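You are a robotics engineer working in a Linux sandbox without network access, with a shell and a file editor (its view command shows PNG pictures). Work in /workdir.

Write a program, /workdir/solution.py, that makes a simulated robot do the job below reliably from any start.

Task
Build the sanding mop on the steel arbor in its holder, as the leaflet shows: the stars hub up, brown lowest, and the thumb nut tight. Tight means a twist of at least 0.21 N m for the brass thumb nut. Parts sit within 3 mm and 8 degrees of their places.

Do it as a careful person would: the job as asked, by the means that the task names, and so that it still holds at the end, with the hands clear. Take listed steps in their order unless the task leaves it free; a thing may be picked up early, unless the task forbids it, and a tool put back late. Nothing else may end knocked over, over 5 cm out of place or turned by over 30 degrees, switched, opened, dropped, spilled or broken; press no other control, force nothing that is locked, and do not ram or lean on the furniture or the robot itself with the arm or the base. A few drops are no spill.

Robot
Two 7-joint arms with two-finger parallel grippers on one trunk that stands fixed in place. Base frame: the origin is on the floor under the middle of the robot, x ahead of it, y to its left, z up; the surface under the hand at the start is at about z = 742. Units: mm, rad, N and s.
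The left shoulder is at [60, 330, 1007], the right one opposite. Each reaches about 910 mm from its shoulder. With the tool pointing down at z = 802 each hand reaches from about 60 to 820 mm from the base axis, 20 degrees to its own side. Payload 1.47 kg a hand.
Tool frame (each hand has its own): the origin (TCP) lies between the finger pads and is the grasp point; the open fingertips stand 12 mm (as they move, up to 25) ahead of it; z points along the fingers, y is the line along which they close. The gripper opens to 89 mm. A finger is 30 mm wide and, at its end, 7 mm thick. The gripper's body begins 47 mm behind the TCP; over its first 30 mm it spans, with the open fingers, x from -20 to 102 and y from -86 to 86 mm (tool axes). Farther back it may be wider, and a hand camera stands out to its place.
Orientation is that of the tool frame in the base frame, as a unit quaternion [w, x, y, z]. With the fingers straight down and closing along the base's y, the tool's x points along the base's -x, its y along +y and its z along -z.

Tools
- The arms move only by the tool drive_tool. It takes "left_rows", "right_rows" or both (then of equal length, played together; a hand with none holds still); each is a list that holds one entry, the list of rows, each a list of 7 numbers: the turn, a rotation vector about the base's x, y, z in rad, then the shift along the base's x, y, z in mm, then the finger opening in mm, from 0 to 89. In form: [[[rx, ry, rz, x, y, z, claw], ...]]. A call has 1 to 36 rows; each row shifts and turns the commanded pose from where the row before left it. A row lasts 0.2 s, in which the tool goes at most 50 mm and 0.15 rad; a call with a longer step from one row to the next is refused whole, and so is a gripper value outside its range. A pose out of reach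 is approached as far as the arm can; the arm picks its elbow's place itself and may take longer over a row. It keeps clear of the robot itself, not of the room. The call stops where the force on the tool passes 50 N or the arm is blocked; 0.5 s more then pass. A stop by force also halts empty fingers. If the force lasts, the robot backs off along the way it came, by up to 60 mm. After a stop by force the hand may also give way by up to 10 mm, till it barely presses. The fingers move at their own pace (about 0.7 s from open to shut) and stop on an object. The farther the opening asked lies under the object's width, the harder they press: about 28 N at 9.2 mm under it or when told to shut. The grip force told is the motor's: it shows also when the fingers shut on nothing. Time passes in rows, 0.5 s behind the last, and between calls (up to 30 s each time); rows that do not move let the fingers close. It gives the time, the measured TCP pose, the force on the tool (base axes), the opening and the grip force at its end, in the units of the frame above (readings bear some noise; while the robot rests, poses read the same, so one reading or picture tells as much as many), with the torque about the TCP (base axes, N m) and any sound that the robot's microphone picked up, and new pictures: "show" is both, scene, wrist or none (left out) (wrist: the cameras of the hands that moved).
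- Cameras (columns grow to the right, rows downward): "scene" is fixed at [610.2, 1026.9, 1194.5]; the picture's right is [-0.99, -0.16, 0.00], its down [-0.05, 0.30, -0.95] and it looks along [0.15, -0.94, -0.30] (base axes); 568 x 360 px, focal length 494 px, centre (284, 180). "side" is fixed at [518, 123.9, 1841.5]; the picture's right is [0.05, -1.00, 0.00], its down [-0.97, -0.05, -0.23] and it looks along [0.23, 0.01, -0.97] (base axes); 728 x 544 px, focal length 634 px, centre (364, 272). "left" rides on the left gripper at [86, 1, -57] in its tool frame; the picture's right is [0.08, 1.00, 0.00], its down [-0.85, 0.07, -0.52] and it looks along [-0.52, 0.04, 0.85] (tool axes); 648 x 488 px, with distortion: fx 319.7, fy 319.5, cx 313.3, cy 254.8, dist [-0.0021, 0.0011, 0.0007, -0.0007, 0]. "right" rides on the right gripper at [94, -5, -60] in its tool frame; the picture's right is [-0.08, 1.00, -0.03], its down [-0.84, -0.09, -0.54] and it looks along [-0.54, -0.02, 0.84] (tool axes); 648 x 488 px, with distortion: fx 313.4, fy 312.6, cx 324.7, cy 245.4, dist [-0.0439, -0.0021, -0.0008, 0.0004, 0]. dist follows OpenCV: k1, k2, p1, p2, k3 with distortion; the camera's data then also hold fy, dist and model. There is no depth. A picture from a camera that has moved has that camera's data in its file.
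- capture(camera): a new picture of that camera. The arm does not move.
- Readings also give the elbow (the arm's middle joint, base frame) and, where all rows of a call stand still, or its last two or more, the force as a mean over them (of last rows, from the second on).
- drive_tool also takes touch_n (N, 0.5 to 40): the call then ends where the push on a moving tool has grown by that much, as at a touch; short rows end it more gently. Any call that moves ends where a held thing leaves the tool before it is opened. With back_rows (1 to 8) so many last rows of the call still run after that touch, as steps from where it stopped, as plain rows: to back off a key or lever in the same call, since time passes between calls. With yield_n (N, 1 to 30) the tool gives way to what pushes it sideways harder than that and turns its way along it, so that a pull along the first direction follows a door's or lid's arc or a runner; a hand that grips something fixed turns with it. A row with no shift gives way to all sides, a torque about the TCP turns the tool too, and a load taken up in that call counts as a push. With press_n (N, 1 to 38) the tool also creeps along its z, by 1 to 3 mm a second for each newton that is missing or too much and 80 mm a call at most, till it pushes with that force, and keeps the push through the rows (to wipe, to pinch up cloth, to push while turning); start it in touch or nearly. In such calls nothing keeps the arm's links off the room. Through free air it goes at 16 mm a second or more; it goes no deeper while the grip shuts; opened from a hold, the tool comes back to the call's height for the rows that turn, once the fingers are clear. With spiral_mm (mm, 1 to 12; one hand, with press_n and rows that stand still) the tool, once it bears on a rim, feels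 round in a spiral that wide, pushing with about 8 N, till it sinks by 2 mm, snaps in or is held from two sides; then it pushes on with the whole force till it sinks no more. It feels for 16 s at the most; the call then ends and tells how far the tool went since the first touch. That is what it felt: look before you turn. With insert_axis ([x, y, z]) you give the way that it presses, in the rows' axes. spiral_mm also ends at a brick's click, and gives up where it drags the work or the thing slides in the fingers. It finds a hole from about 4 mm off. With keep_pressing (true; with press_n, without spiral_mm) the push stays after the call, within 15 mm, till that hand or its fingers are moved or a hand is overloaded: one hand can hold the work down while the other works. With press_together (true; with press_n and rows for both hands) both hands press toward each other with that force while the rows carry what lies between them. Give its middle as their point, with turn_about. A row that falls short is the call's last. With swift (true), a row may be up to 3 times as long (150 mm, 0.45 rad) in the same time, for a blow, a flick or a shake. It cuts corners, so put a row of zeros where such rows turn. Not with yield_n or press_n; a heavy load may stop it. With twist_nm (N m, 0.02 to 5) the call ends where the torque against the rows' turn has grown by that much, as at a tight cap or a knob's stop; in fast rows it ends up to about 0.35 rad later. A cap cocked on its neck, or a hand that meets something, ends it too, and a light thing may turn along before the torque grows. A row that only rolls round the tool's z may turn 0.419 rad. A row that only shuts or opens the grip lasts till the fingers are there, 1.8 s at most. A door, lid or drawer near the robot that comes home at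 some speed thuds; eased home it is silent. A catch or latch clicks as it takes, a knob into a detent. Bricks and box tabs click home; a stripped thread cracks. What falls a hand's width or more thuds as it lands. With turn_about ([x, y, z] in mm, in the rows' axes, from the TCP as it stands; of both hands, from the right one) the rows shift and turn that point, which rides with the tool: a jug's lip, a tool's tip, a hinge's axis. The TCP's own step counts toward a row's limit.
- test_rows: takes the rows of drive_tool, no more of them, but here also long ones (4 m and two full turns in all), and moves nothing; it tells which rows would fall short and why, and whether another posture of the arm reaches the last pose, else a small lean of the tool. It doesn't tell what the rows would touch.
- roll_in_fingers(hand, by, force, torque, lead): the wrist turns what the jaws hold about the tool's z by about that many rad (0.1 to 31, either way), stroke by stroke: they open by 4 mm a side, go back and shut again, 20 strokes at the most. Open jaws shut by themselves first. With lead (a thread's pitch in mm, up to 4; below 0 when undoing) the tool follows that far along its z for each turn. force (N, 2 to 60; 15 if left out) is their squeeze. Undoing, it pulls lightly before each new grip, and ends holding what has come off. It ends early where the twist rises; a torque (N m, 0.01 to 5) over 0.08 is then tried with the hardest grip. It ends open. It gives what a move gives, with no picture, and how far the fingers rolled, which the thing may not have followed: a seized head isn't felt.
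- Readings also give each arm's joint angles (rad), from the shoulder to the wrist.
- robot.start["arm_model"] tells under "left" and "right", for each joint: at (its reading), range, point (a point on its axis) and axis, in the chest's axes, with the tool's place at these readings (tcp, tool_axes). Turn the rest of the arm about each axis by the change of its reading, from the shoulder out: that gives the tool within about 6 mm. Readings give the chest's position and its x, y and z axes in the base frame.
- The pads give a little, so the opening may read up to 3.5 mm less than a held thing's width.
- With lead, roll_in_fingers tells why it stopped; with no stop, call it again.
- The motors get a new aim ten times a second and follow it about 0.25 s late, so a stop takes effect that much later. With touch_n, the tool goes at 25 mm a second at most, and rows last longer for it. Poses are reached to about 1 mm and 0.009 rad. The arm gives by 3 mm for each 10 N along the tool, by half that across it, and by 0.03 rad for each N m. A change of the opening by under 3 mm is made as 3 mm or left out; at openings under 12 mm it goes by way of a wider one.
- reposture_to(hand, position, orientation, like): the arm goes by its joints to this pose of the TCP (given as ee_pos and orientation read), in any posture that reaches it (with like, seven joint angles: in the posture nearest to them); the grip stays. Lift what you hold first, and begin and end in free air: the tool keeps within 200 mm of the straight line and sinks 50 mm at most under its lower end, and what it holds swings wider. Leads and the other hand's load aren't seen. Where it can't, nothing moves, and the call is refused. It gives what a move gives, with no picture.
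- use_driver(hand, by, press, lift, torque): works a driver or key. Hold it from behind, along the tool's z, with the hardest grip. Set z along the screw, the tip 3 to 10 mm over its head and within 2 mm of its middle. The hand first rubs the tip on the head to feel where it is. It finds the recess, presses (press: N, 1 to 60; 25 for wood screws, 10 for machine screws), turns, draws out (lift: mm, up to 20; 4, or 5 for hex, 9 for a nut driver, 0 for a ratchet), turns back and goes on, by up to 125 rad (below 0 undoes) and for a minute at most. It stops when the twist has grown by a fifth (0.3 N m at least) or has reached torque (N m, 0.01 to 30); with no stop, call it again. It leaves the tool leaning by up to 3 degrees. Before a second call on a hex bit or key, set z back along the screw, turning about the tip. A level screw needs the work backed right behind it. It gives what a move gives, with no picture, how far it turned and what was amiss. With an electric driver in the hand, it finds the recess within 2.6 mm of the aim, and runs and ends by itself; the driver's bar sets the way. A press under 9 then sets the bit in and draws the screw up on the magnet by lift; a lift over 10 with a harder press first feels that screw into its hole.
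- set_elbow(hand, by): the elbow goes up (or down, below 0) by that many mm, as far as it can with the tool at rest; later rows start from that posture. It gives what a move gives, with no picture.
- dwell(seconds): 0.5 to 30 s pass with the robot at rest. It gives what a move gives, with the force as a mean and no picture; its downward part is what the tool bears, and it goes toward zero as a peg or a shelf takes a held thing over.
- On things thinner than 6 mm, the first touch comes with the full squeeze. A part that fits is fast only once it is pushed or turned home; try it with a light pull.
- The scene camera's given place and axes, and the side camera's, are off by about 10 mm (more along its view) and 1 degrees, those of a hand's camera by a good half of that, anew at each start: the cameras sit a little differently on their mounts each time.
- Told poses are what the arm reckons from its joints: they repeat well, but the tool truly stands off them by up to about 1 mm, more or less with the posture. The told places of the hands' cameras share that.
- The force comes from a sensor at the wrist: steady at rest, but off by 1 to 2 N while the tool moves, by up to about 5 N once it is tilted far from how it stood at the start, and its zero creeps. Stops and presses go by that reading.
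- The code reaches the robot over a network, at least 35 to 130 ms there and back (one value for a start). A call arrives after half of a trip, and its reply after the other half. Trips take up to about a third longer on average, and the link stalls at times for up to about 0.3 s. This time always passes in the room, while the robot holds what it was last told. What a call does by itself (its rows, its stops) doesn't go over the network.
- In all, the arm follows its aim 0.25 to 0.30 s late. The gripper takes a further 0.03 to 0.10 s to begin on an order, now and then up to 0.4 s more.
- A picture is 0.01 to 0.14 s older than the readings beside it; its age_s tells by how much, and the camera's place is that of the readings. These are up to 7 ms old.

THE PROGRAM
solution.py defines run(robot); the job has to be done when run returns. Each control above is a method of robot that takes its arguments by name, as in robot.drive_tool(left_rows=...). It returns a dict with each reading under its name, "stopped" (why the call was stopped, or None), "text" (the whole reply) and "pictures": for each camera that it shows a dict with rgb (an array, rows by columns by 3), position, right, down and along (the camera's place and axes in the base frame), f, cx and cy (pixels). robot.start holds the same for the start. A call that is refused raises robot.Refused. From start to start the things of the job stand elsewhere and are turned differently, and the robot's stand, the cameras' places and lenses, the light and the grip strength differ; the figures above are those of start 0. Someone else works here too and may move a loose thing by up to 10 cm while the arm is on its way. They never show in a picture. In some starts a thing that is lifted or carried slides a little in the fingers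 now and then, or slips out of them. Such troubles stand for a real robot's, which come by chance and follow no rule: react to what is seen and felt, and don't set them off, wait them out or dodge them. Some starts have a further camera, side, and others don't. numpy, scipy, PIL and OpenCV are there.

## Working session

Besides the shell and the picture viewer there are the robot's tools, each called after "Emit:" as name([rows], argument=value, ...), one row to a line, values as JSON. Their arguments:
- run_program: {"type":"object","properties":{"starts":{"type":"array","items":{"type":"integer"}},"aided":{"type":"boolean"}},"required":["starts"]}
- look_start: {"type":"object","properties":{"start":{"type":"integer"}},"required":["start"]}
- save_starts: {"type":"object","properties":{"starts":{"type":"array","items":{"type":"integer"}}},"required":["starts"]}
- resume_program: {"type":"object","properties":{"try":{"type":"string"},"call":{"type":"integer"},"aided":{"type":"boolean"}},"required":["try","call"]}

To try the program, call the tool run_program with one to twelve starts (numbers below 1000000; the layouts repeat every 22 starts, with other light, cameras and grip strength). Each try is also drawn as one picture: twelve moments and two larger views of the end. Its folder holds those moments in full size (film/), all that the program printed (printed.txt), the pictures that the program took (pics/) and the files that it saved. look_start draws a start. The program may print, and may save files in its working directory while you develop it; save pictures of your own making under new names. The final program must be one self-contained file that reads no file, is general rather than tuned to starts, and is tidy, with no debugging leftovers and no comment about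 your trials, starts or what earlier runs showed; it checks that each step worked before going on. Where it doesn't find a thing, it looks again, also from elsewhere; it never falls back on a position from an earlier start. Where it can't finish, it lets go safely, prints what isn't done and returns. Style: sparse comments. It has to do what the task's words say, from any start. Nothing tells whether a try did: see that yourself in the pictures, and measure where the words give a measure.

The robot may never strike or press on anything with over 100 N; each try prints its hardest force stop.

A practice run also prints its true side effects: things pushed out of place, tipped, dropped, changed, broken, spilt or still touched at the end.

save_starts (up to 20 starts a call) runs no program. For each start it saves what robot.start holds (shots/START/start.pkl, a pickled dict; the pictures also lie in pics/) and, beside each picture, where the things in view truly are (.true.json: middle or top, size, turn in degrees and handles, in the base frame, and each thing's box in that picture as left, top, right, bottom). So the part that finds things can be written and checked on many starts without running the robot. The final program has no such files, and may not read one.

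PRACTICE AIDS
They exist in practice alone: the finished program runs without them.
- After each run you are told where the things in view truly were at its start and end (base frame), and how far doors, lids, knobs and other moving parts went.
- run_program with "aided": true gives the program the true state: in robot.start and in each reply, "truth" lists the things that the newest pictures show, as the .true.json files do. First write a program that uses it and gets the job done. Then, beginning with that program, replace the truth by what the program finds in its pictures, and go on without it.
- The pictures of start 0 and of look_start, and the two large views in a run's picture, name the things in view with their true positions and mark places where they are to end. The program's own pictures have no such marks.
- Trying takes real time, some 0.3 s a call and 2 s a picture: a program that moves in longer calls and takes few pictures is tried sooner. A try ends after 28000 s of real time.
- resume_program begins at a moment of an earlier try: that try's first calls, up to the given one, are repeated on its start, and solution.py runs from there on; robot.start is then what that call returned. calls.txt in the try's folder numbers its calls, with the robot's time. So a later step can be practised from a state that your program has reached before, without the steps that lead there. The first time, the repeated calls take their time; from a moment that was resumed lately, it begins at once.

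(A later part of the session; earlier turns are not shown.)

```bash
cd /workdir && cat src/a_head.py src/b_vision.py
```

```text
"""Builds the sanding mop on its arbor and tightens the thumb nut. Units: mm, rad, N, N m."""
import functools
import itertools
import math
from collections import namedtuple

import cv2
import numpy as np
from scipy.optimize import least_squares
from scipy.spatial.transform import Rotation as Rot

# width: across the wall that the jaws take; foot: where that wall begins above the part's underside.
Shape = namedtuple("Shape", "radius height width foot")
STARS = ("brown star", "red star", "orange star", "yellow star")
SHAPES = {"flange": Shape(19, 10, 38, 0), "spacer": Shape(20, 9, 40, 0), "nut": Shape(15, 12, 30, 1),
          **{star: Shape(45, 13, 27, 3.5) for star in STARS}}
ORDER = ("flange", "brown star", "spacer", "red star", "spacer", "orange star", "spacer", "yellow star",
         "flange", "nut")
HOLDER_HALF, ARBOR_RADIUS = 40, 4
# Heights above the bench.
HOLDER_TOP, COLLAR_TOP, NUT_START, ARBOR_TOP = 40, 43, 149, 157
TRAVEL, HOVER, SKIM = 203, 70, 28
SEATS = COLLAR_TOP + np.cumsum([0] + [SHAPES[kind].height for kind in ORDER])
BENCH_ABOUT = 742
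TWIST = 0.3
JAW_ROOM = 14
SHOULDERS = {"left": np.array([60.0, 330.0, 1007.0]), "right": np.array([60.0, -330.0, 1007.0])}


    """A step went wrong but may be begun anew."""


class Stuck(Exception):
    """The job can't be finished."""


def ring(count):
    angles = np.arange(count) * 2 * math.pi / count
    return np.stack([np.cos(angles), np.sin(angles)], 1)


def at_height(xy, z):
    xy = np.asarray(xy, float)
    return np.concatenate([xy, np.broadcast_to(z, xy.shape[:-1])[..., None]], -1)


def grid(middle, half, step):
    ticks = np.arange(-half, half + step / 2, step)
    return np.stack(np.meshgrid(ticks, ticks, indexing="ij"), -1) + middle


def turned(angle):
    return np.array([[math.cos(angle), -math.sin(angle)], [math.sin(angle), math.cos(angle)]])


def apart(a, b):
    return math.hypot(a[0] - b[0], a[1] - b[1])


class View:
    """A hand camera's picture. mounts holds each camera's shift and turn from where it is told to be."""

    def __init__(self, picture, hand, mounts):
        self.hand, self.mounts = hand, mounts
        self.image = np.asarray(picture["rgb"], np.float32) + 6
        self.bench = bench_tones(self.image)
        self.told_place = np.array(picture["position"], float)
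        self.told_axes = np.stack([picture["right"], picture["down"], picture["along"]], 1).astype(float)
        self.lens = np.array([[picture["f"], 0, picture["cx"]],
                              [0, picture.get("fy", picture["f"]), picture["cy"]], [0, 0, 1]])
        self.dist = np.array(picture.get("dist", np.zeros(5)), float)

    def pose(self):
        mount = self.mounts[self.hand]
        return self.told_place + self.told_axes @ mount[:3], self.told_axes @ cv2.Rodrigues(mount[3:])[0]

    def project(self, points):
        place, axes = self.pose()
        x, y, z = np.moveaxis((points - place) @ axes, -1, 0)
        x, y = x / np.maximum(z, 1), y / np.maximum(z, 1)
        k1, k2, p1, p2, k3 = self.dist
        r = x * x + y * y
        gain = 1 + r * (k1 + r * (k2 + r * k3))
        bent = np.stack([x * gain + 2 * p1 * x * y + p2 * (r + 2 * x * x),
                         y * gain + p1 * (r + 2 * y * y) + 2 * p2 * x * y], -1)
        pixels = bent * self.lens.diagonal()[:2] + self.lens[:2, 2]
        return np.where(((z > 1) & (r < 3))[..., None], pixels, -9.0)

    def sample(self, points):
        pixels = self.project(points).astype(np.float32)
        return cv2.remap(self.image, pixels, None, cv2.INTER_LINEAR, borderValue=(math.nan,) * 3)

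    def plan(self, centre, z, half, step):
        """The level plane at z as seen from above, and the place of each of its pixels."""
        places = grid(centre, half, step)
        return self.sample(at_height(places, z)), places

    def ray(self, point):
        place, axes = self.pose()
        return (point - place) @ axes

    def meet(self, ray, z):
        place, axes = self.pose()
        way = axes @ ray
        return (place + way * (z - place[2]) / way[2])[:2]

    def slant(self, xy, z):
        """How far a point seems to shift on a level plane for each mm that it stands above it."""
        place = self.pose()[0]
        return (xy - place[:2]) / (place[2] - z)

    def warmer(self, step):
        return step[..., 0] - math.exp(self.bench[0]) * step[..., 1]

    def shows_bench(self, points):
        warm, blue, light = np.moveaxis(tones(self.sample(points)) - self.bench, -1, 0)
        return (np.abs(warm) < 0.1) & (np.abs(blue) < 0.13) & (light > -0.7) & (light < 0.3)

    def grain(self, xy, z):
        return np.linalg.norm(at_height(xy, z) - self.pose()[0]) / self.lens[0, 0]


Circle = namedtuple("Circle", "xy radius cover inside outside")
SPOKES = ring(48)


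def tones(rgb):
    """Log colours: warm (red over green), blue (blue over green) and light."""
    return np.log(rgb) @ np.float32([[1, 0, 0.5], [-1, -1, 0.5], [0, 1, 0]])


def darker(step):
    return -step[..., :2].mean(-1)


def different(step):
    return np.linalg.norm(step - 0.6 * step.mean(-1, keepdims=True), axis=-1)


def blacker(step):
    return 0.7 * step[..., 2] - step[..., 0]


def fit_circle(view, xy, z, radius, slack, contrast, wall=0.0):
    """Fits the outline of a level disc, or of a cylinder of height wall whose middle is at z."""
    blur = max(0.6 * view.grain(xy, z), 0.35)
    gap = max(2, round(blur / 0.25))
    bulge = np.abs(SPOKES @ view.slant(xy, z)) * wall / 2
    offsets = np.arange(-round(4 * slack) - gap, round(4 * slack) + gap + 1) * 0.25
    design = np.c_[SPOKES, np.ones(len(SPOKES))]
    for _ in range(3):
        reach = (radius + bulge)[:, None] + offsets
        strip = view.sample(at_height(xy + SPOKES[:, None] * reach[..., None], z))
        if np.isnan(strip).mean() > 0.6:
            return None
        step = np.nan_to_num(strip[:, :-2 * gap] - strip[:, 2 * gap:]) / np.nanmean(strip)
        edge = cv2.GaussianBlur(contrast(step), (0, 0), gap / 2, sigmaY=0.6)
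        best = edge.argmax(1)
        found, strength = offsets[gap:-gap][best], edge.max(1)
        trust = (best > 0) & (best < edge.shape[1] - 1) & (strength > max(0.03, 0.3 * np.median(strength)))
        if trust.sum() < 12:
            return None
        fit = np.array([0, 0, np.median(found[trust])])
        for scale in (6, 3, 2, 1, 1):
            weight = trust / (1 + ((found - design @ fit) / (scale * blur)) ** 2)
            fit = np.linalg.lstsq(design * weight[:, None], found * weight, rcond=None)[0]
        if np.linalg.norm(fit[:2]) > 2 * slack:
            return None
        xy = xy + fit[:2]
    good = trust & (np.abs(found - design @ fit) < 0.4 + blur)
    if good.sum() < 12:
        return None
    reach = np.stack([np.full_like(bulge, 0.62 * radius), radius + bulge + 8], 1)[good]
    colours = view.sample(at_height(xy + SPOKES[good, None] * reach[..., None], z))
    inside, outside = np.ma.median(np.ma.masked_invalid(tones(colours)), 0).filled(math.nan)
    return Circle(xy, radius + fit[2], good.mean(), inside, outside)


def bench_tones(image):
    pixels = tones(cv2.blur(image, (5, 5))[::4, ::4].reshape(-1, 3))
    pixels = pixels[pixels[:, 2] > math.log(40)]
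    return np.median(pixels[pixels[:, 0] <= np.percentile(pixels[:, 0], 45)], 0)


def annulus(inner, outer, step):
    ticks = np.arange(-math.ceil(outer / step), math.ceil(outer / step) + 1) * step
    r = np.hypot(*np.meshgrid(ticks, ticks))
    mask = ((r >= inner) & (r <= outer)).astype(np.float32)
    return mask / mask.sum()


def peaks(score, least, window, most):
    top = cv2.dilate(score, np.ones((window, window), np.uint8))
    found = np.argwhere((score == top) & (score > least))
    return sorted(map(tuple, found), key=lambda cell: -score[cell])[:most]
```

```bash
cd /workdir && cat src/c_find.py src/d_bench.py
```

```text
# ray aims at the point of the part's axis that lies mark above its underside.
Sighting = namedtuple("Sighting", "kind xy mark ray view rim")
Block = namedtuple("Block", "xy yaw contrast")
# The middle of a part's underside, and the way its axis points.
Lie = namedtuple("Lie", "base up")
# A star's tones less those of the bench round it.
STAR_TONES = dict(zip(STARS, [(0.6, -0.13, -0.3), (1.22, 0.0, -0.15), (0.8, -0.75, 0.35), (0.33, -0.95, 0.6)]))


def fit_middle(view, kind, xy, base, slack=2.4):
    """Fits a star's hub or another part's bore; also gives the circle's height above the part's underside."""
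    shape = SHAPES[kind]
    if kind in STARS:
        return fit_circle(view, xy, base + 9, 13.3, slack + 1.5, blacker, 8), 9
    return fit_circle(view, xy, base + shape.height, 4.2, slack, darker), shape.height


def on_bench(view, rim):
    warm, blue, light = rim.outside - view.bench
    return abs(warm) < 0.13 and abs(blue) < 0.16 and -0.9 < light < 0.4


def woodiness(rim):
    """Spacers are a little wider and yellower than flanges."""
    return rim.radius - 19.35 + 2 * (rim.inside[0] - rim.inside[1] - 0.13)


def sight_star(view, xy, base):
    rim = fit_circle(view, xy, base + 3, 45, 10, view.warmer)
    if rim is None or not 41 < rim.radius < 50.5 or rim.cover < 0.45:
        return None
    hub, mark = fit_middle(view, STARS[0], rim.xy, base)
    if hub is None or hub.cover < 0.5 or apart(hub.xy, rim.xy) > 4 or hub.inside[2] > rim.inside[2]:
        return None
    miss = {kind: np.linalg.norm((rim.inside - rim.outside - STAR_TONES[kind]) * [1, 0.4, 0.8]) for kind in STARS}
    kind = min(miss, key=miss.get)
    if not miss[kind] < 0.45:
        return None
    xy, mark = (rim.xy, 3) if rim.cover > 0.85 else (hub.xy, mark)
    return Sighting(kind, xy, mark, view.ray(at_height(xy, base + mark)), view, rim)


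def sight_small(view, xy, base):
    bore, mark = fit_middle(view, "flange", xy, base)
    if bore is None or bore.cover < 0.5 or not 2.8 < bore.radius < 5.8:
        return None
    rim = fit_circle(view, bore.xy, base + mark, 17.5, 5, different)
    if rim is None or rim.cover < 0.45 or apart(rim.xy, bore.xy) > 3 or bore.inside[2] > rim.inside[2] - 0.12:
        return None
    warm, blue, light = rim.inside - rim.outside
    if rim.radius < 17.1:
        kind = "nut" if warm > 0.1 else None
    else:
        kind = None if light < 0.1 else "spacer" if woodiness(rim) > 0 else "flange"
    if kind is None or abs(rim.radius / SHAPES[kind].radius - 1) > 0.13:
        return None
    ray, mark = view.ray(at_height(bore.xy, base + mark)), SHAPES[kind].height
    return Sighting(kind, view.meet(ray, base + mark), mark, ray, view, rim)


def fit_holder(view, xy, base):
    """Fits the outline of the square block; contrast is that of its weakest side."""
    shifts, along = np.arange(-21, 21.1, 0.5), np.linspace(-32, 32, 13)
    to_camera, best = view.pose()[0][:2] - xy, (0, xy, 0, 0)
    for yaw in np.radians(np.arange(0, 90, 2)):
        normals = ring(4) @ turned(yaw).T
        sides = []
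        for normal, tangent in zip(normals, np.roll(normals, 1, 0)):
            z = base if normal @ to_camera > HOLDER_HALF else base + HOLDER_TOP
            points = xy + along[:, None, None] * tangent + (HOLDER_HALF + shifts)[:, None] * normal
            warm = np.clip(tones(view.sample(at_height(points, z)))[..., 0] - view.bench[0], 0, 0.4)
            sides.append(np.maximum(np.nan_to_num(warm[:, :-8] - warm[:, 8:]).mean(0), 0))
        pairs = [np.stack([sides[i], sides[i + 2][::-1]]) for i in (0, 1)]
        picks = [pair.prod(0).argmax() for pair in pairs]
        edges = np.concatenate([pair[:, pick] for pair, pick in zip(pairs, picks)])
        if edges.prod() > best[0]:
            best = edges.prod(), xy + shifts[4:-4][picks] @ normals[:2], yaw, edges.min()
    return Block(*best[1:])


def fit_shaft(view, xy, low, high):
    """The level direction across the line of sight, and how far along it the shaft stands from xy."""
    sight = xy - view.pose()[0][:2]
    across = np.array([-sight[1], sight[0]]) / np.linalg.norm(sight)
    offsets, heights = np.arange(-80, 81) * 0.1, np.arange(low, high, 0.5)
    strip = view.sample(at_height(np.tile(xy + offsets[:, None] * across, (len(heights), 1, 1)), heights[:, None]))
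    strip = cv2.GaussianBlur(np.nan_to_num(np.log(strip)), (0, 0), 1.5, sigmaY=3)
    edge = np.sqrt(np.linalg.norm(np.gradient(strip, axis=1), axis=-1)).mean(0)
    span = round(20 * ARBOR_RADIUS)
    return across, offsets[(edge[:-span] * edge[span:]).argmax() + span // 2]


def find_parts(view, base):
    """The parts that lie flat on the bench, whose top is at base."""
    step, middle = 1.5, view.meet(np.array([0, 0, 1.0]), base)
    image, places = view.plan(middle, base + 10, min(1.3 * (view.pose()[0][2] - base), 520), step)
    warm, blue, light = cv2.split(np.nan_to_num(tones(image) - view.bench))

    def mean(channel, inner, outer):
        return cv2.filter2D(channel, -1, annulus(inner, outer, step))

    tint = warm + 0.5 * np.abs(blue) + 0.2 * light
    discs = mean(warm, 19, 40) - 0.4 * mean(warm, 0, 11) - 0.6 * mean(warm, 51, 60)
    bores = (mean(light, 7, 13) - mean(light, 0, 3.3)) * (mean(tint, 7, 13) - mean(tint, 25, 31) > 0.05)
    found = []
    for sight, cells in ((sight_star, peaks(discs, 0.08, 41, 10)), (sight_small, peaks(bores, 0.1, 15, 40))):
        for cell in cells:
            new = sight(view, places[cell], base)
            if new and on_bench(view, new.rim) and all(apart(new.xy, old.xy) > 15 for old in found):
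                found.append(new)
    return found


def is_wooden(view, block, base):
    """Tells the holder from a star by its even, pale top."""
    top = tones(view.sample(at_height(block.xy + grid(0, 32, 4) @ turned(block.yaw).T, base + HOLDER_TOP)))
    warm, blue, light = np.median(np.nan_to_num(top - view.bench), (0, 1))
    return 0.15 < warm < 0.6 and blue > -0.5 and light > -0.15


def find_holder(view, base):
    step, middle = 3.0, view.meet(np.array([0, 0, 1.0]), base)
    image, places = view.plan(middle, base + HOLDER_TOP / 2, 520, step)
    warm = np.clip(np.nan_to_num(tones(image)[..., 0] - view.bench[0]), 0, 0.35)
    score = cv2.filter2D(warm, -1, annulus(0, 38, step)) - cv2.filter2D(warm, -1, annulus(60, 75, step))
    fits = [fit_holder(view, places[cell], base) for cell in peaks(score, 0.1, 21, 8)]
    return [fit for fit in fits if fit.contrast > 0.05 and is_wooden(view, fit, base)]


def find_fallen(views, kind, colour, low, high, allowed):
    """How a part lies, at any height or tilt between two corners, by sampling ever closer round the best poses."""
    shape, random = SHAPES[kind], np.random.default_rng(0)

    def frames(poses):
        return Rot.from_rotvec(at_height(poses[:, 3:], 0)).as_matrix().transpose(0, 2, 1)

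    def shades(view, poses, axes, radius, up=0):
        points = poses[:, None, :3] + at_height(radius * SPOKES[::2], up) @ axes
        return np.nan_to_num(tones(view.sample(points)) - view.bench)

    def like(shade):
        return 1 / (1 + (((shade - colour) / [0.25, 0.35, 1.2]) ** 2).sum(-1) ** 2)

    def edge(one, other):
        return np.tanh(4 * np.linalg.norm((one - other) * [1, 0.7, 0.5], axis=-1))

    def score(view, poses, axes, blur):
        radii = 2, 0.55 * shape.radius, shape.radius - blur, shape.radius + blur
        core, face, rim, outside = (shades(view, poses, axes, radius) for radius in radii)
        return (like(face) * (0.2 + edge(face, core))).mean(1) * (like(rim) * (0.1 + edge(rim, outside))).mean(1)

    poses = random.uniform([*low, -0.4, -0.4], [*high, 0.4, 0.4], (20000, 5))
    for spread in np.geomspace(7, 0.3, 14):
        poses = poses[allowed(poses[:, :2]) & (np.linalg.norm(poses[:, 3:], axis=1) < 0.95)]
        axes = frames(poses)
        scores = np.mean([score(view, poses, axes, 1 + 0.4 * spread) for view in views], 0)
        best = poses[np.argsort(-scores)[:round(40 + 25 * spread ** 2)]]
        poses = np.concatenate([best, *random.normal(best, spread * np.array([1, 1, 2, 0.05, 0.05]), (12, *best.shape))])
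    if scores.max() < 0.3:
        return None
    best = best[:1]
    up = frames(best)[0, 2]
    if kind in STARS and max(like(shades(view, best, frames(best), 11, 11)).mean() for view in views) > 0.35:
        up = -up
    return Lie(best[0, :3] - up * ((shape.foot if kind in STARS else shape.height) - 1.8), up)


class Part:
    """A part as long as it lies in one place."""

    def __init__(self, sighting):
        self.sightings, self.kind, self.xy, self.there = [], sighting.kind, sighting.xy, True

    def like(self, kind):
        return abs(SHAPES[kind].radius - SHAPES[self.kind].radius) < 2

    def woodiness(self):
        hand = self.sightings[0].view.hand
        return np.median([woodiness(seen.rim) for seen in self.sightings if seen.view.hand == hand])


def doubt(sighting):
    return math.hypot(0.4, 0.0014 * np.linalg.norm(sighting.ray))


class Bench:
    """What the hand cameras have shown of the bench so far."""
    MAP_MIDDLE, MAP_HALF, MAP_STEP = np.array([600.0, 0.0]), 1000, 4

    def __init__(self):
        self.mounts = {hand: np.zeros(6) for hand in SHOULDERS}
        self.trued = set()
        self.top = BENCH_ABOUT
        self.tracks = []
        self.wood_limit = 0.0
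        self.arbor = self.holder = self.outside = None
        self.clear = np.zeros((2 * self.MAP_HALF // self.MAP_STEP + 1,) * 2, bool)
        self.built = 0

    def parts(self, kind=None):
        return [part for part in self.tracks if part.there and kind in (None, part.kind)]

    def lacks(self, kind, parts=None):
        return len(self.parts(kind) if parts is None else parts) < ORDER[self.built:].count(kind)

    def lies_free(self, part):
        return all(apart(part.xy, other.xy) > SHAPES[part.kind].radius + SHAPES[other.kind].radius - 3
                   for other in self.parts() if other is not part)

    def flat_at(self, xy):
        return Lie(at_height(xy, self.top), np.array([0, 0, 1.0]))

    def note(self, view):
        """Takes in a picture; gives the parts that it shows, each with its sighting."""
        trued, shown = view.hand in self.trued, {}
        for seen in find_parts(view, self.top):
            if self.behind_stack(seen):
                continue
            near = [part for part in self.parts() if part.like(seen.kind) and apart(part.xy, seen.xy) < 30]
            part = min(near, key=lambda part: apart(part.xy, seen.xy), default=None)
            if part and trued and apart(part.xy, seen.xy) > 4 * (doubt(seen) + min(map(doubt, part.sightings))):
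                part.there, part = False, None
            if part is None:
                part = Part(seen)
                self.tracks.append(part)
            part.sightings.append(seen)
            shown[part] = seen
        if trued:
            for part in self.parts():
                if part not in shown and view.shows_bench(at_height(part.xy + 11 * SPOKES[None], self.top + 9)).all():
                    part.there = False
        self.sum_up()
        if trued:
            self.chart(view)
        return shown

    def fallen(self, views, kind, near, others):
        """How a part lies that is neither on the arbor nor one of the others, or None."""
        colours = [seen.rim.inside - seen.view.bench for part in self.tracks if part.kind == kind
                   for seen in part.sightings]
        taken = np.array([self.arbor] + [part.xy for part in others])

        def allowed(xy):
            return (np.linalg.norm(xy[:, None] - taken, axis=-1).min(1) > 14) & (self.beyond(xy) < 10)

        corners = at_height(near - 220, self.top), at_height(near + 220, self.top + SEATS[self.built] + 20)
        return find_fallen(views, kind, np.median(colours, 0), *corners, allowed)

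    def behind_stack(self, seen):
        if self.arbor is None:
            return False
        heights = np.arange(seen.mark, SEATS[self.built] + 1, 4)
        return any(apart(seen.view.meet(seen.ray, self.top + up), self.arbor) < HOLDER_HALF for up in heights)

    def sum_up(self):
        for part in self.parts():
            weights = [doubt(seen) ** -4 for seen in part.sightings]
            part.xy = np.average([seen.view.meet(seen.ray, self.top + seen.mark) for seen in part.sightings], 0, weights)
            kinds = [seen.kind for seen in reversed(part.sightings)]
            part.kind = max(kinds, key=kinds.count)
        washers = [part for part in self.parts() if part.like("flange")]
        scores = sorted(part.woodiness() for part in washers if len(part.sightings) > 2)
        flanges, spacers = (ORDER[self.built:].count(kind) for kind in ("flange", "spacer"))
        if flanges and spacers and len(scores) == flanges + spacers and scores[flanges] > scores[flanges - 1] + 0.6:
            self.wood_limit = (scores[flanges] + scores[flanges - 1]) / 2
        for part in washers:
            part.kind = "spacer" if part.woodiness() > self.wood_limit else "flange"

    def true_cameras(self):
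        """Finds the cameras' mounts and the bench's height that make all sightings of each part agree."""
        pairs = [(index, seen) for index, part in enumerate(self.tracks) if len(part.sightings) > 1
                 for seen in part.sightings]
        if len(pairs) < 6:
            return
        track, hand, place, axes, ray, mark, sigma = map(np.array, zip(*(
            (index, list(SHOULDERS).index(seen.view.hand), seen.view.told_place, seen.view.told_axes,
             seen.ray / np.linalg.norm(seen.ray), seen.mark, doubt(seen)) for index, seen in pairs)))
        share = (track[:, None] == track) * (np.einsum("nj,nj->n", axes[:, 2], ray) / sigma) ** 2
        share /= share.sum(1, keepdims=True)

        def misfit(guess):
            mount = guess[:12].reshape(2, 6)[hand]
            eye = place + np.einsum("nij,nj->ni", axes, mount[:, :3])
            way = np.einsum("nij,nj->ni", axes, Rot.from_rotvec(mount[:, 3:]).apply(ray))
            hits = eye + way * ((guess[12] + mark - eye[:, 2]) / way[:, 2])[:, None]
            miss = np.cross(share @ hits - eye, way) / sigma[:, None]
            miss /= (1 + (miss ** 2).sum(1, keepdims=True) / 4) ** 0.35
            return np.r_[miss.ravel(), (guess - expected) / spread]

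        expected, spread = np.r_[np.zeros(12), BENCH_ABOUT], np.array([6, 6, 10, 0.012, 0.012, 0.012] * 2 + [8])
        best = least_squares(misfit, np.r_[(*self.mounts.values(), self.top)], x_scale=spread).x
        self.mounts.update(zip(SHOULDERS, best[:12].reshape(2, 6)))
        self.top = best[12]
        self.sum_up()

    def review(self, views):
        """Trues a camera by its first pictures, then takes them in anew."""
        self.true_cameras()
        self.trued.add(views[0].hand)
        for part in self.tracks:
            part.sightings = [seen for seen in part.sightings if seen.view not in views]
        self.tracks = [part for part in self.tracks if part.sightings]
        self.sum_up()
        for view in views:
            self.note(view)
        self.true_cameras()

    def chart(self, view):
        """Keeps, for each place, how far it lies outside what was seen as bench; below 0 inside."""
        places = grid(self.MAP_MIDDLE, self.MAP_HALF, self.MAP_STEP)
        bare = view.shows_bench(at_height(places, self.top)) & (np.linalg.norm(view.slant(places, self.top), axis=-1) < 1.5)
        self.clear |= cv2.morphologyEx(np.uint8(bare), cv2.MORPH_OPEN, np.ones((3, 3))) > 0
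        for xy, radius in [(self.arbor, 75)] + [(part.xy, SHAPES[part.kind].radius + 12) for part in self.parts()]:
            self.clear |= np.linalg.norm(places - xy, axis=-1) < radius
        clear = cv2.morphologyEx(np.uint8(self.clear), cv2.MORPH_CLOSE, np.ones((7, 7)))
        self.outside = self.MAP_STEP * (cv2.distanceTransform(1 - clear, cv2.DIST_L2, 5)
                                        - cv2.distanceTransform(clear, cv2.DIST_L2, 5))

    def beyond(self, xy):
        cells = np.rint((xy - self.MAP_MIDDLE + self.MAP_HALF) / self.MAP_STEP).astype(int)
        return self.outside[tuple(np.clip(cells, 0, len(self.outside) - 1).T)]

    def clearance(self, points, built=None, skip=None):
        """The least room between the points and all but skip. Unknown ground counts as a steep bank."""
        xy, up, built = points[:, :2], points[:, 2] - self.top, self.built if built is None else built
        loose = [(part.xy, part.kind, 0) for part in self.parts() if part is not skip and apart(part.xy, xy[0]) < 220]
        posts = [(self.arbor, ARBOR_RADIUS + 4, ARBOR_TOP)]
        for at, kind, base in loose + [(self.arbor, *fitted) for fitted in zip(ORDER[:built], SEATS)][-2:]:
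            shape = SHAPES[kind]
            posts += [(at, shape.radius, base + shape.foot), (at, shape.width / 2, base + shape.height)]
        gaps = [np.maximum(np.hypot(*(xy - middle).T) - radius, up - height) for middle, radius, height in posts]
        beside = np.abs((xy - self.holder.xy) @ turned(self.holder.yaw)).max(1) - HOLDER_HALF
        return np.min(gaps + [np.maximum(beside, up - HOLDER_TOP), 0.45 * up - self.beyond(xy)])

    def free_spots(self, radius):
        """Places for a part to be put down, the roomiest and nearest to the arbor first."""
        spots = grid(self.arbor, 330, 15).reshape(-1, 2)
        room = self.room_at(spots) - radius
        cost = np.linalg.norm(spots - self.arbor, axis=1) - 6 * np.minimum(room, 40)
        return [spots[index] for index in np.argsort(cost) if room[index] > 12]

    def room_at(self, xy):
        discs = [(self.arbor, 95)] + [(part.xy, SHAPES[part.kind].radius) for part in self.parts()]
        return np.min([-self.beyond(xy) - 25] + [np.linalg.norm(xy - at, axis=-1) - radius for at, radius in discs], 0)
```

```bash
cd /workdir && cat src/e_arm.py
```

```text
def fingertips(opening):
    """How far the fingertips stand ahead of the TCP."""
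    return np.interp(opening, [0, 20, 30, 40, 50, 60, 89], [24.3, 25, 25, 24, 22.7, 21, 12.3])


@functools.lru_cache
def hand_points(width):
    """Points that fill the fingers, knuckles, body, camera and wrist, in the tool frame, ready for a part so wide."""
    half, tip = (width + JAW_ROOM) / 2, fingertips(width)
    boxes = [((-15, 15), (half, half + 7), (tip - 8, tip)), ((-15, 15), (half, half + 13), (tip - 40, tip - 8)),
             ((-20, 20), (half, half + 46), (tip - 95, tip - 40)), ((-37, 37), (0, 52), (-130, -47)),
             ((-54, -37), (0, 18), (-126, -87)), ((37, 112), (0, 22), (-125, -40)), ((-45, 45), (0, 45), (-280, -130))]
    points = np.concatenate([
        np.stack(np.meshgrid(*(np.linspace(a, b, 2 + int((b - a) / step)) for (a, b), step in zip(box, (10, 10, 30)))),
                 -1).reshape(-1, 3) for box in boxes])
    return np.concatenate([points, points * [1, -1, 1]])


class Arm:
    """roll turns the camera's side of the hand away from straight outward; lean tips the fingers to that side."""
    UPPER_ARM, FOREARM, FOREARM_KINK, TO_WRIST, WRIST_ASIDE, REACH = 298, 351, 0.222, 247, 76, 632

    def __init__(self, robot, name):
        self.robot, self.name, self.shoulder, self.side = robot, name, SHOULDERS[name], np.sign(SHOULDERS[name][1])
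        self.read(robot.start)
        self.take_pose()
        self.claw = min(self.width, 89.0)
        self.eye = (robot.start["pictures"][name]["position"] - self.pos) @ self.axes

    def read(self, reply):
        w, x, y, z = reply[self.name + "_orientation"]
        self.pos = np.array(reply[self.name + "_ee_pos"], float)
        self.axes = Rot.from_quat([x, y, z, w]).as_matrix()
        self.width, self.elbow = reply[self.name + "_width"], np.array(reply[self.name + "_elbow"], float)
        self.wrist = reply[self.name + "_joint angles"][6] * self.side
        return reply

    def take_pose(self):
        roll = math.atan2(self.axes[1, 0], self.axes[0, 0]) - self.heading(self.pos)
        self.roll = self.wrist + math.remainder(roll - self.wrist, 2 * math.pi)
        self.aim, self.lean = self.pos, math.asin(self.axes[2, 0])

    def heading(self, place):
        return math.atan2(place[1] - self.shoulder[1], place[0] - self.shoulder[0])

    def out(self, distance, heading, z):
        """A place at a distance from the shoulder; headings grow to the arm's own side."""
        return at_height(self.shoulder[:2] + turned(self.side * heading)[:, 0] * distance, z)

    def axes_at(self, place, roll, lean):
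        return Rot.from_euler("ZY", [self.heading(place) + roll, -lean]).as_matrix() * [1, -1, -1]

    def wrist_at(self, place, roll, lean):
        along = self.axes_at(place, roll, lean)[:, 2]
        back = place - self.TO_WRIST * along
        aside = np.cross(along, np.cross(self.shoulder - back, along))
        return back + self.WRIST_ASIDE * aside / np.linalg.norm(aside)

    def overreach(self, place, roll=0.0, lean=0.0):
        return np.linalg.norm(self.wrist_at(place, roll, lean) - self.shoulder) - self.REACH

    def wrist_angles(self, place, roll, lean):
        """How far the wrist is bent and twisted with the elbow up."""
        way = self.wrist_at(place, roll, lean) - self.shoulder
        span, flat = np.linalg.norm(way), np.linalg.norm(way[:2])
        at_wrist = math.acos(min(1, (self.FOREARM ** 2 + span ** 2 - self.UPPER_ARM ** 2) / (2 * self.FOREARM * span)))
        pitch = math.atan2(way[2], flat) - at_wrist - self.FOREARM_KINK
        x, y, z = at_height(way[:2] / flat * math.cos(pitch), math.sin(pitch)) @ self.axes_at(place, roll, lean)
        return math.acos(z), math.atan2(y, x)

    def handy(self, place, roll, lean):
        """The nearest place within reach where the upper arm doesn't lean back, toward things that aren't seen."""
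        *flat, up = self.wrist_at(place, roll, lean) - self.shoulder
        nearest = math.sqrt(max(0, self.FOREARM ** 2 - (up - self.UPPER_ARM) ** 2)) - 40
        shift = max(0, nearest - math.hypot(*flat)) - max(0, self.overreach(place, roll, lean))
        return place + shift * at_height(turned(self.heading(place))[:, 0], 0)

    def hand_at(self, width, place, roll, lean):
        return place + hand_points(width) @ self.axes_at(place, roll, lean).T

    def forearm_at(self, place, roll, lean):
        line = np.linspace(self.wrist_at(place, roll, lean), self.shoulder, 40)[:16]
        aside = at_height(turned(self.heading(place))[:, 1], 0)
        return np.concatenate([line + 50 * (x * aside + [0, 0, z]) for x, z in ring(24)[12:]])

    def drive(self, rows, **options):
        rows = np.array(rows, float)
        reply = self.read(self.robot.drive_tool(**{self.name + "_rows": [rows.tolist()]}, **options))
        self.claw, self.aim = rows[-1, 6], self.aim + rows[:, 3:6].sum(0)
        if reply["stopped"] or "press_n" in options or np.linalg.norm(self.aim - self.pos) > 4:
            self.take_pose()
        # The commanded pose isn't told: it is reckoned from the rows and drawn toward the readings.
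        self.aim = self.aim + 0.4 * (self.pos - self.aim)
        return not reply["stopped"]

    def path(self, begin, end, steps):
        """Poses (place, roll, lean) on an arc about the shoulder."""
        ends = [(apart(place, self.shoulder), self.side * self.heading(place), place[2], *angles)
                for place, *angles in (begin, end)]
        return [(self.out(*pose[:3]), *pose[3:]) for pose in np.linspace(*ends, steps + 1)]

    def go(self, place, roll=None, lean=None, claw=None, step=40.0, aloft=False, **options):
        """Moves to a pose; tells whether it went without a stop."""
        begin = self.aim, self.roll, self.lean
        end = place, self.roll if roll is None else roll, self.lean if lean is None else lean
        askew = Rot.from_matrix(self.axes @ self.axes_at(*begin).T).as_rotvec()
        for count in itertools.count(max(1, math.ceil(np.linalg.norm(place - self.aim) / step))):
            poses = self.path(begin, end, count)
            frames = (Rot.from_rotvec(np.linspace(askew, 0 * askew, count + 1))
                      * Rot.from_matrix(np.array([self.axes_at(*pose) for pose in poses])))
            turns, shifts = frames[1:] * frames[:-1].inv(), np.diff([pose[0] for pose in poses], axis=0)
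            if turns.magnitude().max() < 0.145 and np.linalg.norm(shifts, axis=1).max() < 1.1 * step:
                break
        rows = np.c_[turns.as_rotvec(), shifts, [self.claw if claw is None else claw] * count]
        self.roll, self.lean = end[1:]
        for leg in np.array_split(rows, math.ceil(count / (16 if aloft else 36))):
            if aloft:
                self.raise_elbow()
            if not self.drive(leg, **options):
                return False
        return True

    def raise_elbow(self):
        """Keeps the elbow over the line from shoulder to hand, away from the walls."""
        for _ in range(2):
            if abs((self.elbow - self.shoulder)[:2] @ turned(self.heading(self.pos))[:, 1]) > 65:
                self.read(self.robot.set_elbow(hand=self.name, by=250))

    def jaws(self, opening):
        self.drive([[0, 0, 0, 0, 0, 0, opening]])

    def press(self, force, **options):
        self.drive([[0, 0, 0, 0, 0, 0, self.claw]] * 3, press_n=force, **options)

    def holds(self, kind):
        return -3.5 < self.width - SHAPES[kind].width < 2

    def screw(self, by, **options):
        reply = self.read(self.robot.roll_in_fingers(hand=self.name, by=by, lead=math.copysign(1.25, by), **options))
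        self.take_pose()
        self.claw = self.width
        return reply
```

```bash
cd /workdir && cat src/f_job.py
```

```text
Grasp = namedtuple("Grasp", "arm kind roll lean room")
# lean: the hand's lean when the part is level; rise: the TCP's height above the part's underside;
# offset: the part's axis in the tool's x and y.
Hold = namedtuple("Hold", "arm kind lean rise offset")
ROLLS = np.linspace(-2.88, 2.88, 25)
LEANS = (0.0, 0.15, 0.3, 0.42, 0.54, 0.66, 0.8, 0.95, -0.15, -0.3, -0.42)


class Job:
    def __init__(self, robot):
        self.robot, self.bench = robot, Bench()
        self.arm, self.helper = Arm(robot, "left"), Arm(robot, "right")
        self.busy = self.hold = self.astray = None
        self.first_views = {hand: [] for hand in SHOULDERS}
        self.hold_ups = 0

    def build(self):
        self.persist(self.find_arbor)
        self.search(lambda: not any(map(self.bench.lacks, SHAPES)))
        self.persist(self.make_room)
        for index in range(len(ORDER)):
            self.persist(self.fit, index)

    @staticmethod
    def persist(step, *details):
        for tries_left in reversed(range(8)):
            try:
                return step(*details)
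            except Again as why:
                if not tries_left:
                    raise Stuck(why) from why

    # Moving

    def move(self, arm, place, roll=None, lean=None, **options):
        came = arm.aim
        went = arm.go(place, roll, lean, **options)
        self.check_hold()
        if not went or np.linalg.norm(arm.pos - place) > 8:
            back = came - arm.pos
            arm.go(arm.pos + back * min(1, 40 / (np.linalg.norm(back) + 1)), step=10)
            self.hold_ups += "touch_n" not in options
            raise (Again if self.hold_ups < 3 else Stuck)(f"the {arm.name} arm was held up on its way")

    def check_hold(self):
        hold = self.hold
        if hold and not hold.arm.holds(hold.kind):
            self.hold, self.astray = None, (hold.kind, hold.arm.pos[:2])
            raise Again(f"the {hold.kind} slipped out of the fingers")

    def rise(self, arm):
        low, high = (at_height(arm.aim[:2], self.bench.top + height) for height in (HOVER, TRAVEL))
        if arm.pos[2] < high[2] - 3:
            high = arm.handy(high, arm.roll, arm.lean)
            if arm.pos[2] < low[2] - 10 and apart(high, low) > 20:
                self.move(arm, arm.handy(low, arm.roll, arm.lean), step=15)
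            self.move(arm, high, step=25)

    def park(self, arm):
        self.rise(arm)
        self.move(arm, arm.out(385, 0.25, 1100), lean=0, aloft=True)

    def travel(self, arm, place, roll=0.0, lean=0.0, claw=None):
        if self.busy is not arm:
            self.park(self.helper if arm is self.arm else self.arm)
            self.busy = arm
        self.rise(arm)
        place = arm.handy(at_height(place[:2], max([self.bench.top + TRAVEL, *place[2:]])), roll, lean)
        self.move(arm, place, roll, lean, claw=claw, aloft=not self.hold)

    # Looking

    def view(self, arm):
        return View(self.robot.capture(camera=arm.name)["pictures"][arm.name], arm.name, self.bench.mounts)

    def look(self, arm):
        view = self.view(arm)
        if arm.name not in self.bench.trued:
            self.first_views[arm.name].append(view)
        return view, self.bench.note(view)

    def look_down(self, arm, distance, heading):
        self.travel(arm, arm.out(distance, heading, 1130), 0, min(0.55, (distance - 370) / 270), claw=89)
        return self.look(arm)[0]

    def look_round(self, arm, xy, rolls, height=TRAVEL, lean=0.0):
        """Views of a place from several sides."""
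        views = []
        for roll in math.copysign(1, arm.roll) * np.array(rolls):
            aside = height * math.sin(lean) * turned(arm.heading(xy) + roll)[:, 0]
            self.travel(arm, at_height(xy + aside, self.bench.top + height), roll, lean, claw=89)
            views.append(self.look(arm)[0])
        return views

    def search(self, found):
        """Looks over the bench from one place after another until found() holds."""
        for distance, heading in ((490, -0.2), (490, 0.3), (490, -0.75), (430, -0.45), (430, 0.3), (600, 0.1),
                                  (600, -0.5), (450, -1.0)):
            if not found():
                self.persist(self.look_down, self.arm, distance, heading)
        return found()

    def survey(self):
        """Finds the holder from above and makes sure of it from either side."""
        for arm, distance, heading in ((self.arm, 490, -0.2), (self.arm, 490, -0.7), (self.arm, 490, 0.25),
                                       (self.arm, 430, -0.3), (self.arm, 620, -0.3), (self.helper, 490, -0.2)):
            guess = max(self.look_for_holder(arm, distance, heading), key=lambda block: block.contrast, default=None)
            if guess:
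                heading = np.clip(arm.side * arm.heading(guess.xy), -0.45, 0.1)
                blocks = [block for aside in (0.4, -0.4) for block in self.look_for_holder(arm, 490, heading + aside)
                          if apart(block.xy, guess.xy) < 30]
                if blocks:
                    return blocks[-1].xy
        raise Stuck("the arbor's holder wasn't found")

    def look_for_holder(self, arm, distance, heading):
        view = self.look_down(arm, distance, heading)
        self.bench.true_cameras()
        return find_holder(view, self.bench.top)

    def find_arbor(self):
        bench = self.bench
        if bench.arbor is None:
            bench.arbor = self.survey()
        over = at_height(bench.arbor, bench.top + ARBOR_TOP + 30)
        if self.helper.overreach(over) < self.arm.overreach(over) - 50:
            self.arm, self.helper = self.helper, self.arm
            for heading in (-0.2, -0.7):
                self.look_down(self.arm, 490, heading)
        if self.arm.overreach(over) > 20:
            raise Stuck("the arbor stands beyond the arms' reach")
        self.measure_arbor()

    def measure_arbor(self):
        """Sights the shaft from three sides by rolling the hand over it, so that the camera's errors cancel."""
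        arm, bench = self.arm, self.bench
        views = self.look_round(arm, bench.arbor, (2, -2, 0))
        if arm.name not in bench.trued:
            bench.review(self.first_views[arm.name])
        blocks = [fit_holder(view, bench.arbor, bench.top) for view in views]
        middle = np.median([block.xy for block in blocks], 0)
        aimed, bench.arbor = apart(middle, bench.arbor) < 12, middle
        if not aimed or np.median([block.contrast for block in blocks]) < 0.07:
            raise Again("the holder wasn't seen clearly")
        bench.holder = max(blocks, key=lambda block: block.contrast)._replace(xy=middle)
        across, offsets = zip(*(fit_shaft(view, middle, bench.top + 100, bench.top + ARBOR_TOP - 5) for view in views))
        *shift, bias = np.linalg.solve(np.c_[across, np.ones(3)], offsets)
        if np.linalg.norm(shift) < 2.5 and abs(bias) < 1.5:
            bench.arbor = middle + shift

    def sees_on_arbor(self, kind, height):
        bench, shape = self.bench, SHAPES[kind]
        self.rise(self.arm)
        if apart(self.arm.pos, bench.arbor) > 5 or self.arm.width < shape.width + 20:
            self.travel(self.arm, bench.arbor, claw=shape.width + 24)
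        view = self.view(self.arm)
        if kind in STARS:
            circle = fit_middle(view, kind, bench.arbor, bench.top + height)[0]
        else:
            circle = fit_circle(view, bench.arbor, bench.top + height + shape.height, shape.radius, 2.5, different)
        return (circle is not None and circle.cover > 0.6 and apart(circle.xy, bench.arbor) < 2
                and abs(2 * circle.radius - shape.width) < 2)

    def offset_in_hand(self, kind, rise):
        arm, view = self.arm, self.view(self.arm)
        tcp = view.told_place - arm.axes @ arm.eye
        circle, mark = fit_middle(view, kind, tcp[:2], tcp[2] - rise)
        if circle is None or circle.cover < 0.4:
            return None
        return ((at_height(circle.xy, tcp[2] - rise + mark) - tcp) @ arm.axes)[:2]

    # Picking up and putting down

    @staticmethod
    def grasp_place(grasp, lie):
        """The TCP's place that puts the fingertips' lowest edge just over the foot of the part's wall."""
        shape, axes = SHAPES[grasp.kind], grasp.arm.axes_at(lie.base, grasp.roll, grasp.lean)
        lean = math.asin(axes[:, 0] @ lie.up)
        side, ahead = math.copysign(1, lean), (axes[:, 0] - math.sin(lean) * lie.up) / math.cos(lean)
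        inset = 2.2 / max(math.tan(abs(lean)), 2.2 / 15)
        edge = lie.base - side * inset * ahead + (shape.foot + 1.0) * lie.up
        return edge - axes @ [-15 * side, 0, fingertips(shape.width)]

    def plan(self, kind, lie, part=None, arms=None, leans=(0.0,), built=None):
        """The easiest grasp that leaves room round the hand, or None. Upright and by the working hand by default."""
        bench, options, best, least = self.bench, [], None, math.inf
        for arm, roll, lean in itertools.product(arms or [self.arm], ROLLS, leans):
            along_pads, across_pads, _ = lie.up @ arm.axes_at(lie.base, roll, lean)
            if along_pads > -0.45 and abs(across_pads) < 0.13 and apart(lie.base, arm.shoulder) > 200:
                effort = 4 * abs(roll - 0.1 * arm.side) + 42 * abs(along_pads) + 22 * (arm is self.helper)
                options.append((effort, Grasp(arm, kind, roll, lean, 0)))
        for effort, grasp in sorted(options, key=lambda option: option[0]):
            if effort > least:
                break
            pose = self.grasp_place(grasp, lie), grasp.roll, grasp.lean
            bend, twist = grasp.arm.wrist_angles(*pose)
            if grasp.arm.overreach(*pose) > 0 or abs(twist) > 2.9:
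                continue
            hand = grasp.arm.hand_at(SHAPES[kind].width, *pose)
            room = bench.clearance(np.concatenate([hand, grasp.arm.forearm_at(*pose)]), built, part)
            risks = 14 - room, bench.beyond(hand[:, :2]).max() + 15, 0.5 - bend
            cost = effort + np.maximum(risks, 0) @ [2, 0.15, 20]
            if room > 2 and cost < least:
                best, least = grasp._replace(room=room), cost
        return best

    def pick(self, part, grasp):
        arm, bench, kind = grasp.arm, self.bench, part.kind
        if arm.name not in bench.trued:
            self.look_down(arm, 490, -0.7)
            self.look_round(arm, part.xy, (1.8, -1.8, 0), 290)
            bench.review(self.first_views[arm.name])
        self.travel(arm, self.grasp_place(grasp, bench.flat_at(part.xy)), grasp.roll, grasp.lean,
                    claw=SHAPES[kind].width + JAW_ROOM)
        known = set(bench.parts())
        for close in (False, True):
            if close:
                above = at_height(self.grasp_place(grasp, bench.flat_at(part.xy))[:2], bench.top + HOVER)
                guard = {"step": 5, "touch_n": 6} if grasp.room < 10 else {"step": 22}
                self.move(arm, arm.handy(above, grasp.roll, grasp.lean), **guard)
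            shown = self.look(arm)[1]
            part.there &= part in shown or not close
            if not part.there or part.kind != kind:
                raise Again(f"the {kind} wasn't where it had been seen")
            if any(other not in known and apart(other.xy, part.xy) < SHAPES[other.kind].radius + 50 for other in shown):
                raise Again(f"something came to lie beside the {kind}")
        bench.true_cameras()
        seen = shown[part]
        self.seize(grasp, bench.flat_at(seen.view.meet(seen.ray, bench.top + seen.mark)), 2)
        part.there = False
        if arm is self.arm and not grasp.lean:
            self.hold = self.hold._replace(offset=self.offset_in_hand(kind, self.hold.rise))
        self.draw_out(part.xy, 18)

    def seize(self, grasp, lie, shortfall):
        arm, kind, place = grasp.arm, grasp.kind, self.grasp_place(grasp, lie)
        self.astray = kind, lie.base[:2]
        if not arm.go(place, step=5, touch_n=5) and arm.pos[2] > place[2] + shortfall:
            raise Again(f"the fingers met something over the {kind}")
        arm.jaws(SHAPES[kind].width - 10)
        if not arm.holds(kind):
            arm.jaws(SHAPES[kind].width + JAW_ROOM)
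            raise Again(f"the fingers didn't get a true hold of the {kind}")
        lean = math.asin(arm.axes_at(place, grasp.roll, grasp.lean)[:, 0] @ lie.up)
        self.hold, self.astray = Hold(arm, kind, lean, arm.pos[2] - lie.base[2], None), None

    def draw_out(self, xy, lift):
        """Takes the held part out from under the mop's stars."""
        arm, away = self.hold.arm, xy - self.bench.arbor
        overhang = SHAPES[STARS[0]].radius + SHAPES[self.hold.kind].radius + 10 - np.linalg.norm(away)
        if overhang > 0:
            place = arm.aim + at_height(overhang * away / np.linalg.norm(away), lift)
            self.move(arm, arm.handy(place, arm.roll, arm.lean), step=6)

    def can_skim(self, grasp, above):
        """Whether the held part can be carried there just over the other parts."""
        arm, shape = grasp.arm, SHAPES[grasp.kind]
        begin = at_height(arm.aim[:2], above[2]), arm.roll, arm.lean
        for pose in arm.path(begin, (above, grasp.roll, grasp.lean), 20):
            load = at_height(pose[0][:2] + (shape.radius + 5) * SPOKES, self.bench.top + SKIM)
            room = self.bench.clearance(np.concatenate([arm.hand_at(shape.width, *pose), arm.forearm_at(*pose), load]))
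            if room < 6 or arm.wrist_angles(*pose)[0] < 0.45:
                return False
        return True

    def choose_spot(self):
        """A free spot where the working hand can take the part upright; if possible, one with a low way to it."""
        bench, (arm, kind, lean, *_), choices = self.bench, self.hold, []
        for spot in bench.free_spots(SHAPES[kind].radius):
            if 340 < apart(spot, self.arm.shoulder) < 660 and all(apart(spot, other) > 40 for other, *_ in choices):
                grasp = self.plan(kind, bench.flat_at(spot), arms=[arm], leans=[lean])
                if grasp and grasp.room > 8:
                    low = arm.pos[2] < bench.top + HOVER
                    if low and self.can_skim(grasp, self.grasp_place(grasp, bench.flat_at(spot)) + [0, 0, SKIM]):
                        return spot, grasp, True
                    choices.append((spot, grasp, False))
                    if not low or len(choices) > 12:
                        break
        if not choices:
            raise Stuck(f"there is no free spot for the {kind}")
        return choices[0]

    def put_down(self):
        spot, grasp, low = self.choose_spot()
        arm, shape, place = grasp.arm, SHAPES[grasp.kind], self.grasp_place(grasp, self.bench.flat_at(spot))
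        if low:
            self.move(arm, at_height(arm.aim[:2], place[2] + SKIM), step=10)
        else:
            if grasp.lean > 0.31:
                # Leaning less on the way keeps the wrist from straightening, which swings the elbow out.
                self.travel(arm, at_height(spot, self.bench.top + TRAVEL + 25), grasp.roll, 0.3)
            self.travel(arm, place, grasp.roll, grasp.lean)
            self.look(arm)
            if self.bench.room_at(spot) < shape.radius + 8:
                raise Again(f"the spot for the {grasp.kind} was taken")
        self.move(arm, place + [0, 0, SKIM], grasp.roll, step=22)
        arm.go(place - [0, 0, 4], step=2.5, touch_n=4)
        self.check_hold()
        self.hold = None
        arm.jaws(shape.width + JAW_ROOM)
        self.rise(arm)
        self.look(arm)

    def retrieve(self, kind, near):
        """Finds a part that fell or was missed and, unless it lies flat and free on the bench, lays it there."""
        bench = self.bench
        views = self.look_round(self.arm, near, (2, 0, -2), 300, 0.27)
        bench.true_cameras()
        sure = [part for part in bench.parts(kind) if len(part.sightings) > 1 and bench.lies_free(part)]
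        if kind in STARS or bench.lacks(kind, sure):
            lie = bench.fallen(views, kind, near, [] if kind in STARS else sure)
            if lie is None:
                if not self.search(lambda: not bench.lacks(kind)):
                    raise Stuck(f"the {kind} wasn't found again")
            elif lie.up[2] < 0:
                raise Stuck(f"the {kind} has fallen on its hub")
            elif lie.base[2] > bench.top + 4 or all(apart(part.xy, lie.base) > 3 for part in sure):
                for part in bench.parts(kind):
                    part.there = kind not in STARS and (part in sure or apart(part.xy, lie.base) > 35)
                self.lay_flat(kind, lie)
        self.astray = None

    def lay_flat(self, kind, lie):
        grasp = self.plan(kind, lie._replace(base=lie.base + [0, 0, 6]), arms=[self.arm, self.helper], leans=LEANS)
        if not grasp:
            raise Stuck(f"the hands can't get at the fallen {kind}")
        above = self.grasp_place(grasp, lie) + [0, 0, 50]
        self.travel(grasp.arm, above, grasp.roll, grasp.lean, claw=SHAPES[kind].width + JAW_ROOM)
        self.seize(grasp, lie._replace(base=lie.base - [0, 0, 3]), 10)
        self.draw_out(lie.base[:2], 4)
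        self.rise(grasp.arm)
        self.put_down()

    def tidy_up(self):
        if self.hold:
            self.put_down()
        if self.astray:
            self.retrieve(*self.astray)

    def candidates(self, kind):
        return sorted(self.bench.parts(kind), key=lambda part: apart(part.xy, self.bench.arbor))

    def make_room(self):
        """Moves away those parts beside the holder that the growing mop would keep the hand from."""
        self.tidy_up()
        for index, kind in reversed(list(enumerate(ORDER))):
            for part in self.candidates(kind)[ORDER[:index].count(kind):][:1]:
                now, later = (self.plan(kind, self.bench.flat_at(part.xy), part, built=built) for built in (0, index))
                if now and (later.room if later else 0) < min(7, now.room - 2):
                    self.pick(part, now)
                    self.put_down()

    def take(self, kind):
        """Gets the part upright into the working hand, by way of a better spot where need be."""
        for _ in range(3):
            self.tidy_up()
            if not self.search(lambda: self.bench.parts(kind)):
                raise Stuck(f"the {kind} wasn't found")
            part = self.candidates(kind)[0]
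            lie = self.bench.flat_at(part.xy)
            grasp = self.plan(kind, lie, part) or self.plan(kind, lie, part, [self.arm, self.helper], LEANS)
            if not grasp:
                raise Stuck(f"the hands can't get at the {kind}")
            self.pick(part, grasp)
            if self.hold.offset is not None:
                return
        raise Again(f"the {kind} couldn't be taken upright")

    # Building

    def fit(self, index):
        kind = ORDER[index]
        self.take(kind)
        try:
            self.thread(index)
        except Again:
            if self.hold or not self.sees_on_arbor(kind, NUT_START if kind == "nut" else SEATS[index]):
                raise
            self.astray = None
            if kind == "nut":
                self.move(self.arm, at_height(self.bench.arbor, self.bench.top + NUT_START + 27), step=3, touch_n=4)
        if kind == "nut":
            self.tighten()
        elif not self.sees_on_arbor(kind, SEATS[index]) and not self.feels_seated(index):
            raise Stuck(f"the {kind} didn't go down to its place on the arbor")
        self.bench.built = index + 1

    def thread(self, index):
        arm, bench, kind, hold = self.arm, self.bench, ORDER[index], self.hold
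        self.travel(arm, bench.arbor)
        offset = self.offset_in_hand(kind, hold.rise)
        if offset is None or np.linalg.norm(offset - hold.offset) > 1.2:
            raise Again(f"the {kind} slid in the fingers")
        xy, tip = bench.arbor - offset[0] * arm.axes[:2, 0], bench.top + ARBOR_TOP + hold.rise
        self.move(arm, at_height(xy, tip + 5), step=6, touch_n=4)
        arm.go(at_height(xy, tip - 12), step=1.5, touch_n=3)
        self.check_hold()
        if arm.pos[2] > tip - 4.5:
            arm.press(8, spiral_mm=4)
            self.check_hold()
            if arm.pos[2] > tip - 4.5:
                raise Again(f"the {kind} didn't go over the arbor's tip")
        if kind == "nut":
            arm.press(5)
            self.check_hold()
            self.hold = None
            return
        # The palm stays clear of the arbor's tip; the lowest parts slide the rest of the way.
        lowest = bench.top + max(ARBOR_TOP - 42, SEATS[index] + hold.rise - 2)
        arm.go(at_height(arm.aim[:2], lowest), 0, 0, step=4, touch_n=6)
        self.hold = None
        arm.jaws(SHAPES[kind].width + 24)

    def feels_seated(self, index):
        """Pushes lightly on the top part, with a fingertip on each side of the arbor, and checks its height."""
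        arm, bench = self.arm, self.bench
        self.travel(arm, bench.arbor, claw=18)
        due = bench.top + SEATS[index + 1] + fingertips(18)
        arm.go(at_height(bench.arbor, max(bench.top + ARBOR_TOP - 42, due - 6)), step=1.5, touch_n=6)
        felt = arm.pos[2]
        self.rise(arm)
        return abs(felt - due) < 3 or self.sees_on_arbor(ORDER[index], SEATS[index])

    def tighten(self):
        arm, rolled, risen = self.arm, 0.0, False
        for _ in range(8):
            reply = arm.screw(31, force=15, torque=TWIST)
            if arm.width < SHAPES["nut"].width - 3:
                self.astray = "nut", self.bench.arbor
                raise Again("the nut fell off the arbor")
            rolled += reply["fingers rolled"]
            risen = "rose to the torque" in reply["text"]
            if risen or rolled > 75:
                break
        if not risen:
            raise Stuck("the nut didn't come tight")
        if not self.feels_seated(len(ORDER) - 1):
            raise Stuck("the nut bound before it reached the flange")

    def finish(self):
        """Lays down what is still held and takes the hand clear."""
        try:
            if self.hold:
                self.persist(lambda: self.hold and self.put_down())
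            if self.busy:
                if self.busy.width > self.busy.claw + 5:
                    self.busy.jaws(min(89, self.busy.width + JAW_ROOM))
                self.persist(self.park, self.busy)
        except (Stuck, self.robot.Refused) as why:
            print(f"The hands aren't clear: {why}.")


def run(robot):
    job = Job(robot)
    try:
        job.build()
        print("The mop is built and its nut is tight.")
    except (Stuck, Again, robot.Refused) as why:
        print(f"Not finished: {why}. Not fitted: {', '.join(ORDER[job.bench.built:])}.")
    job.finish()
```

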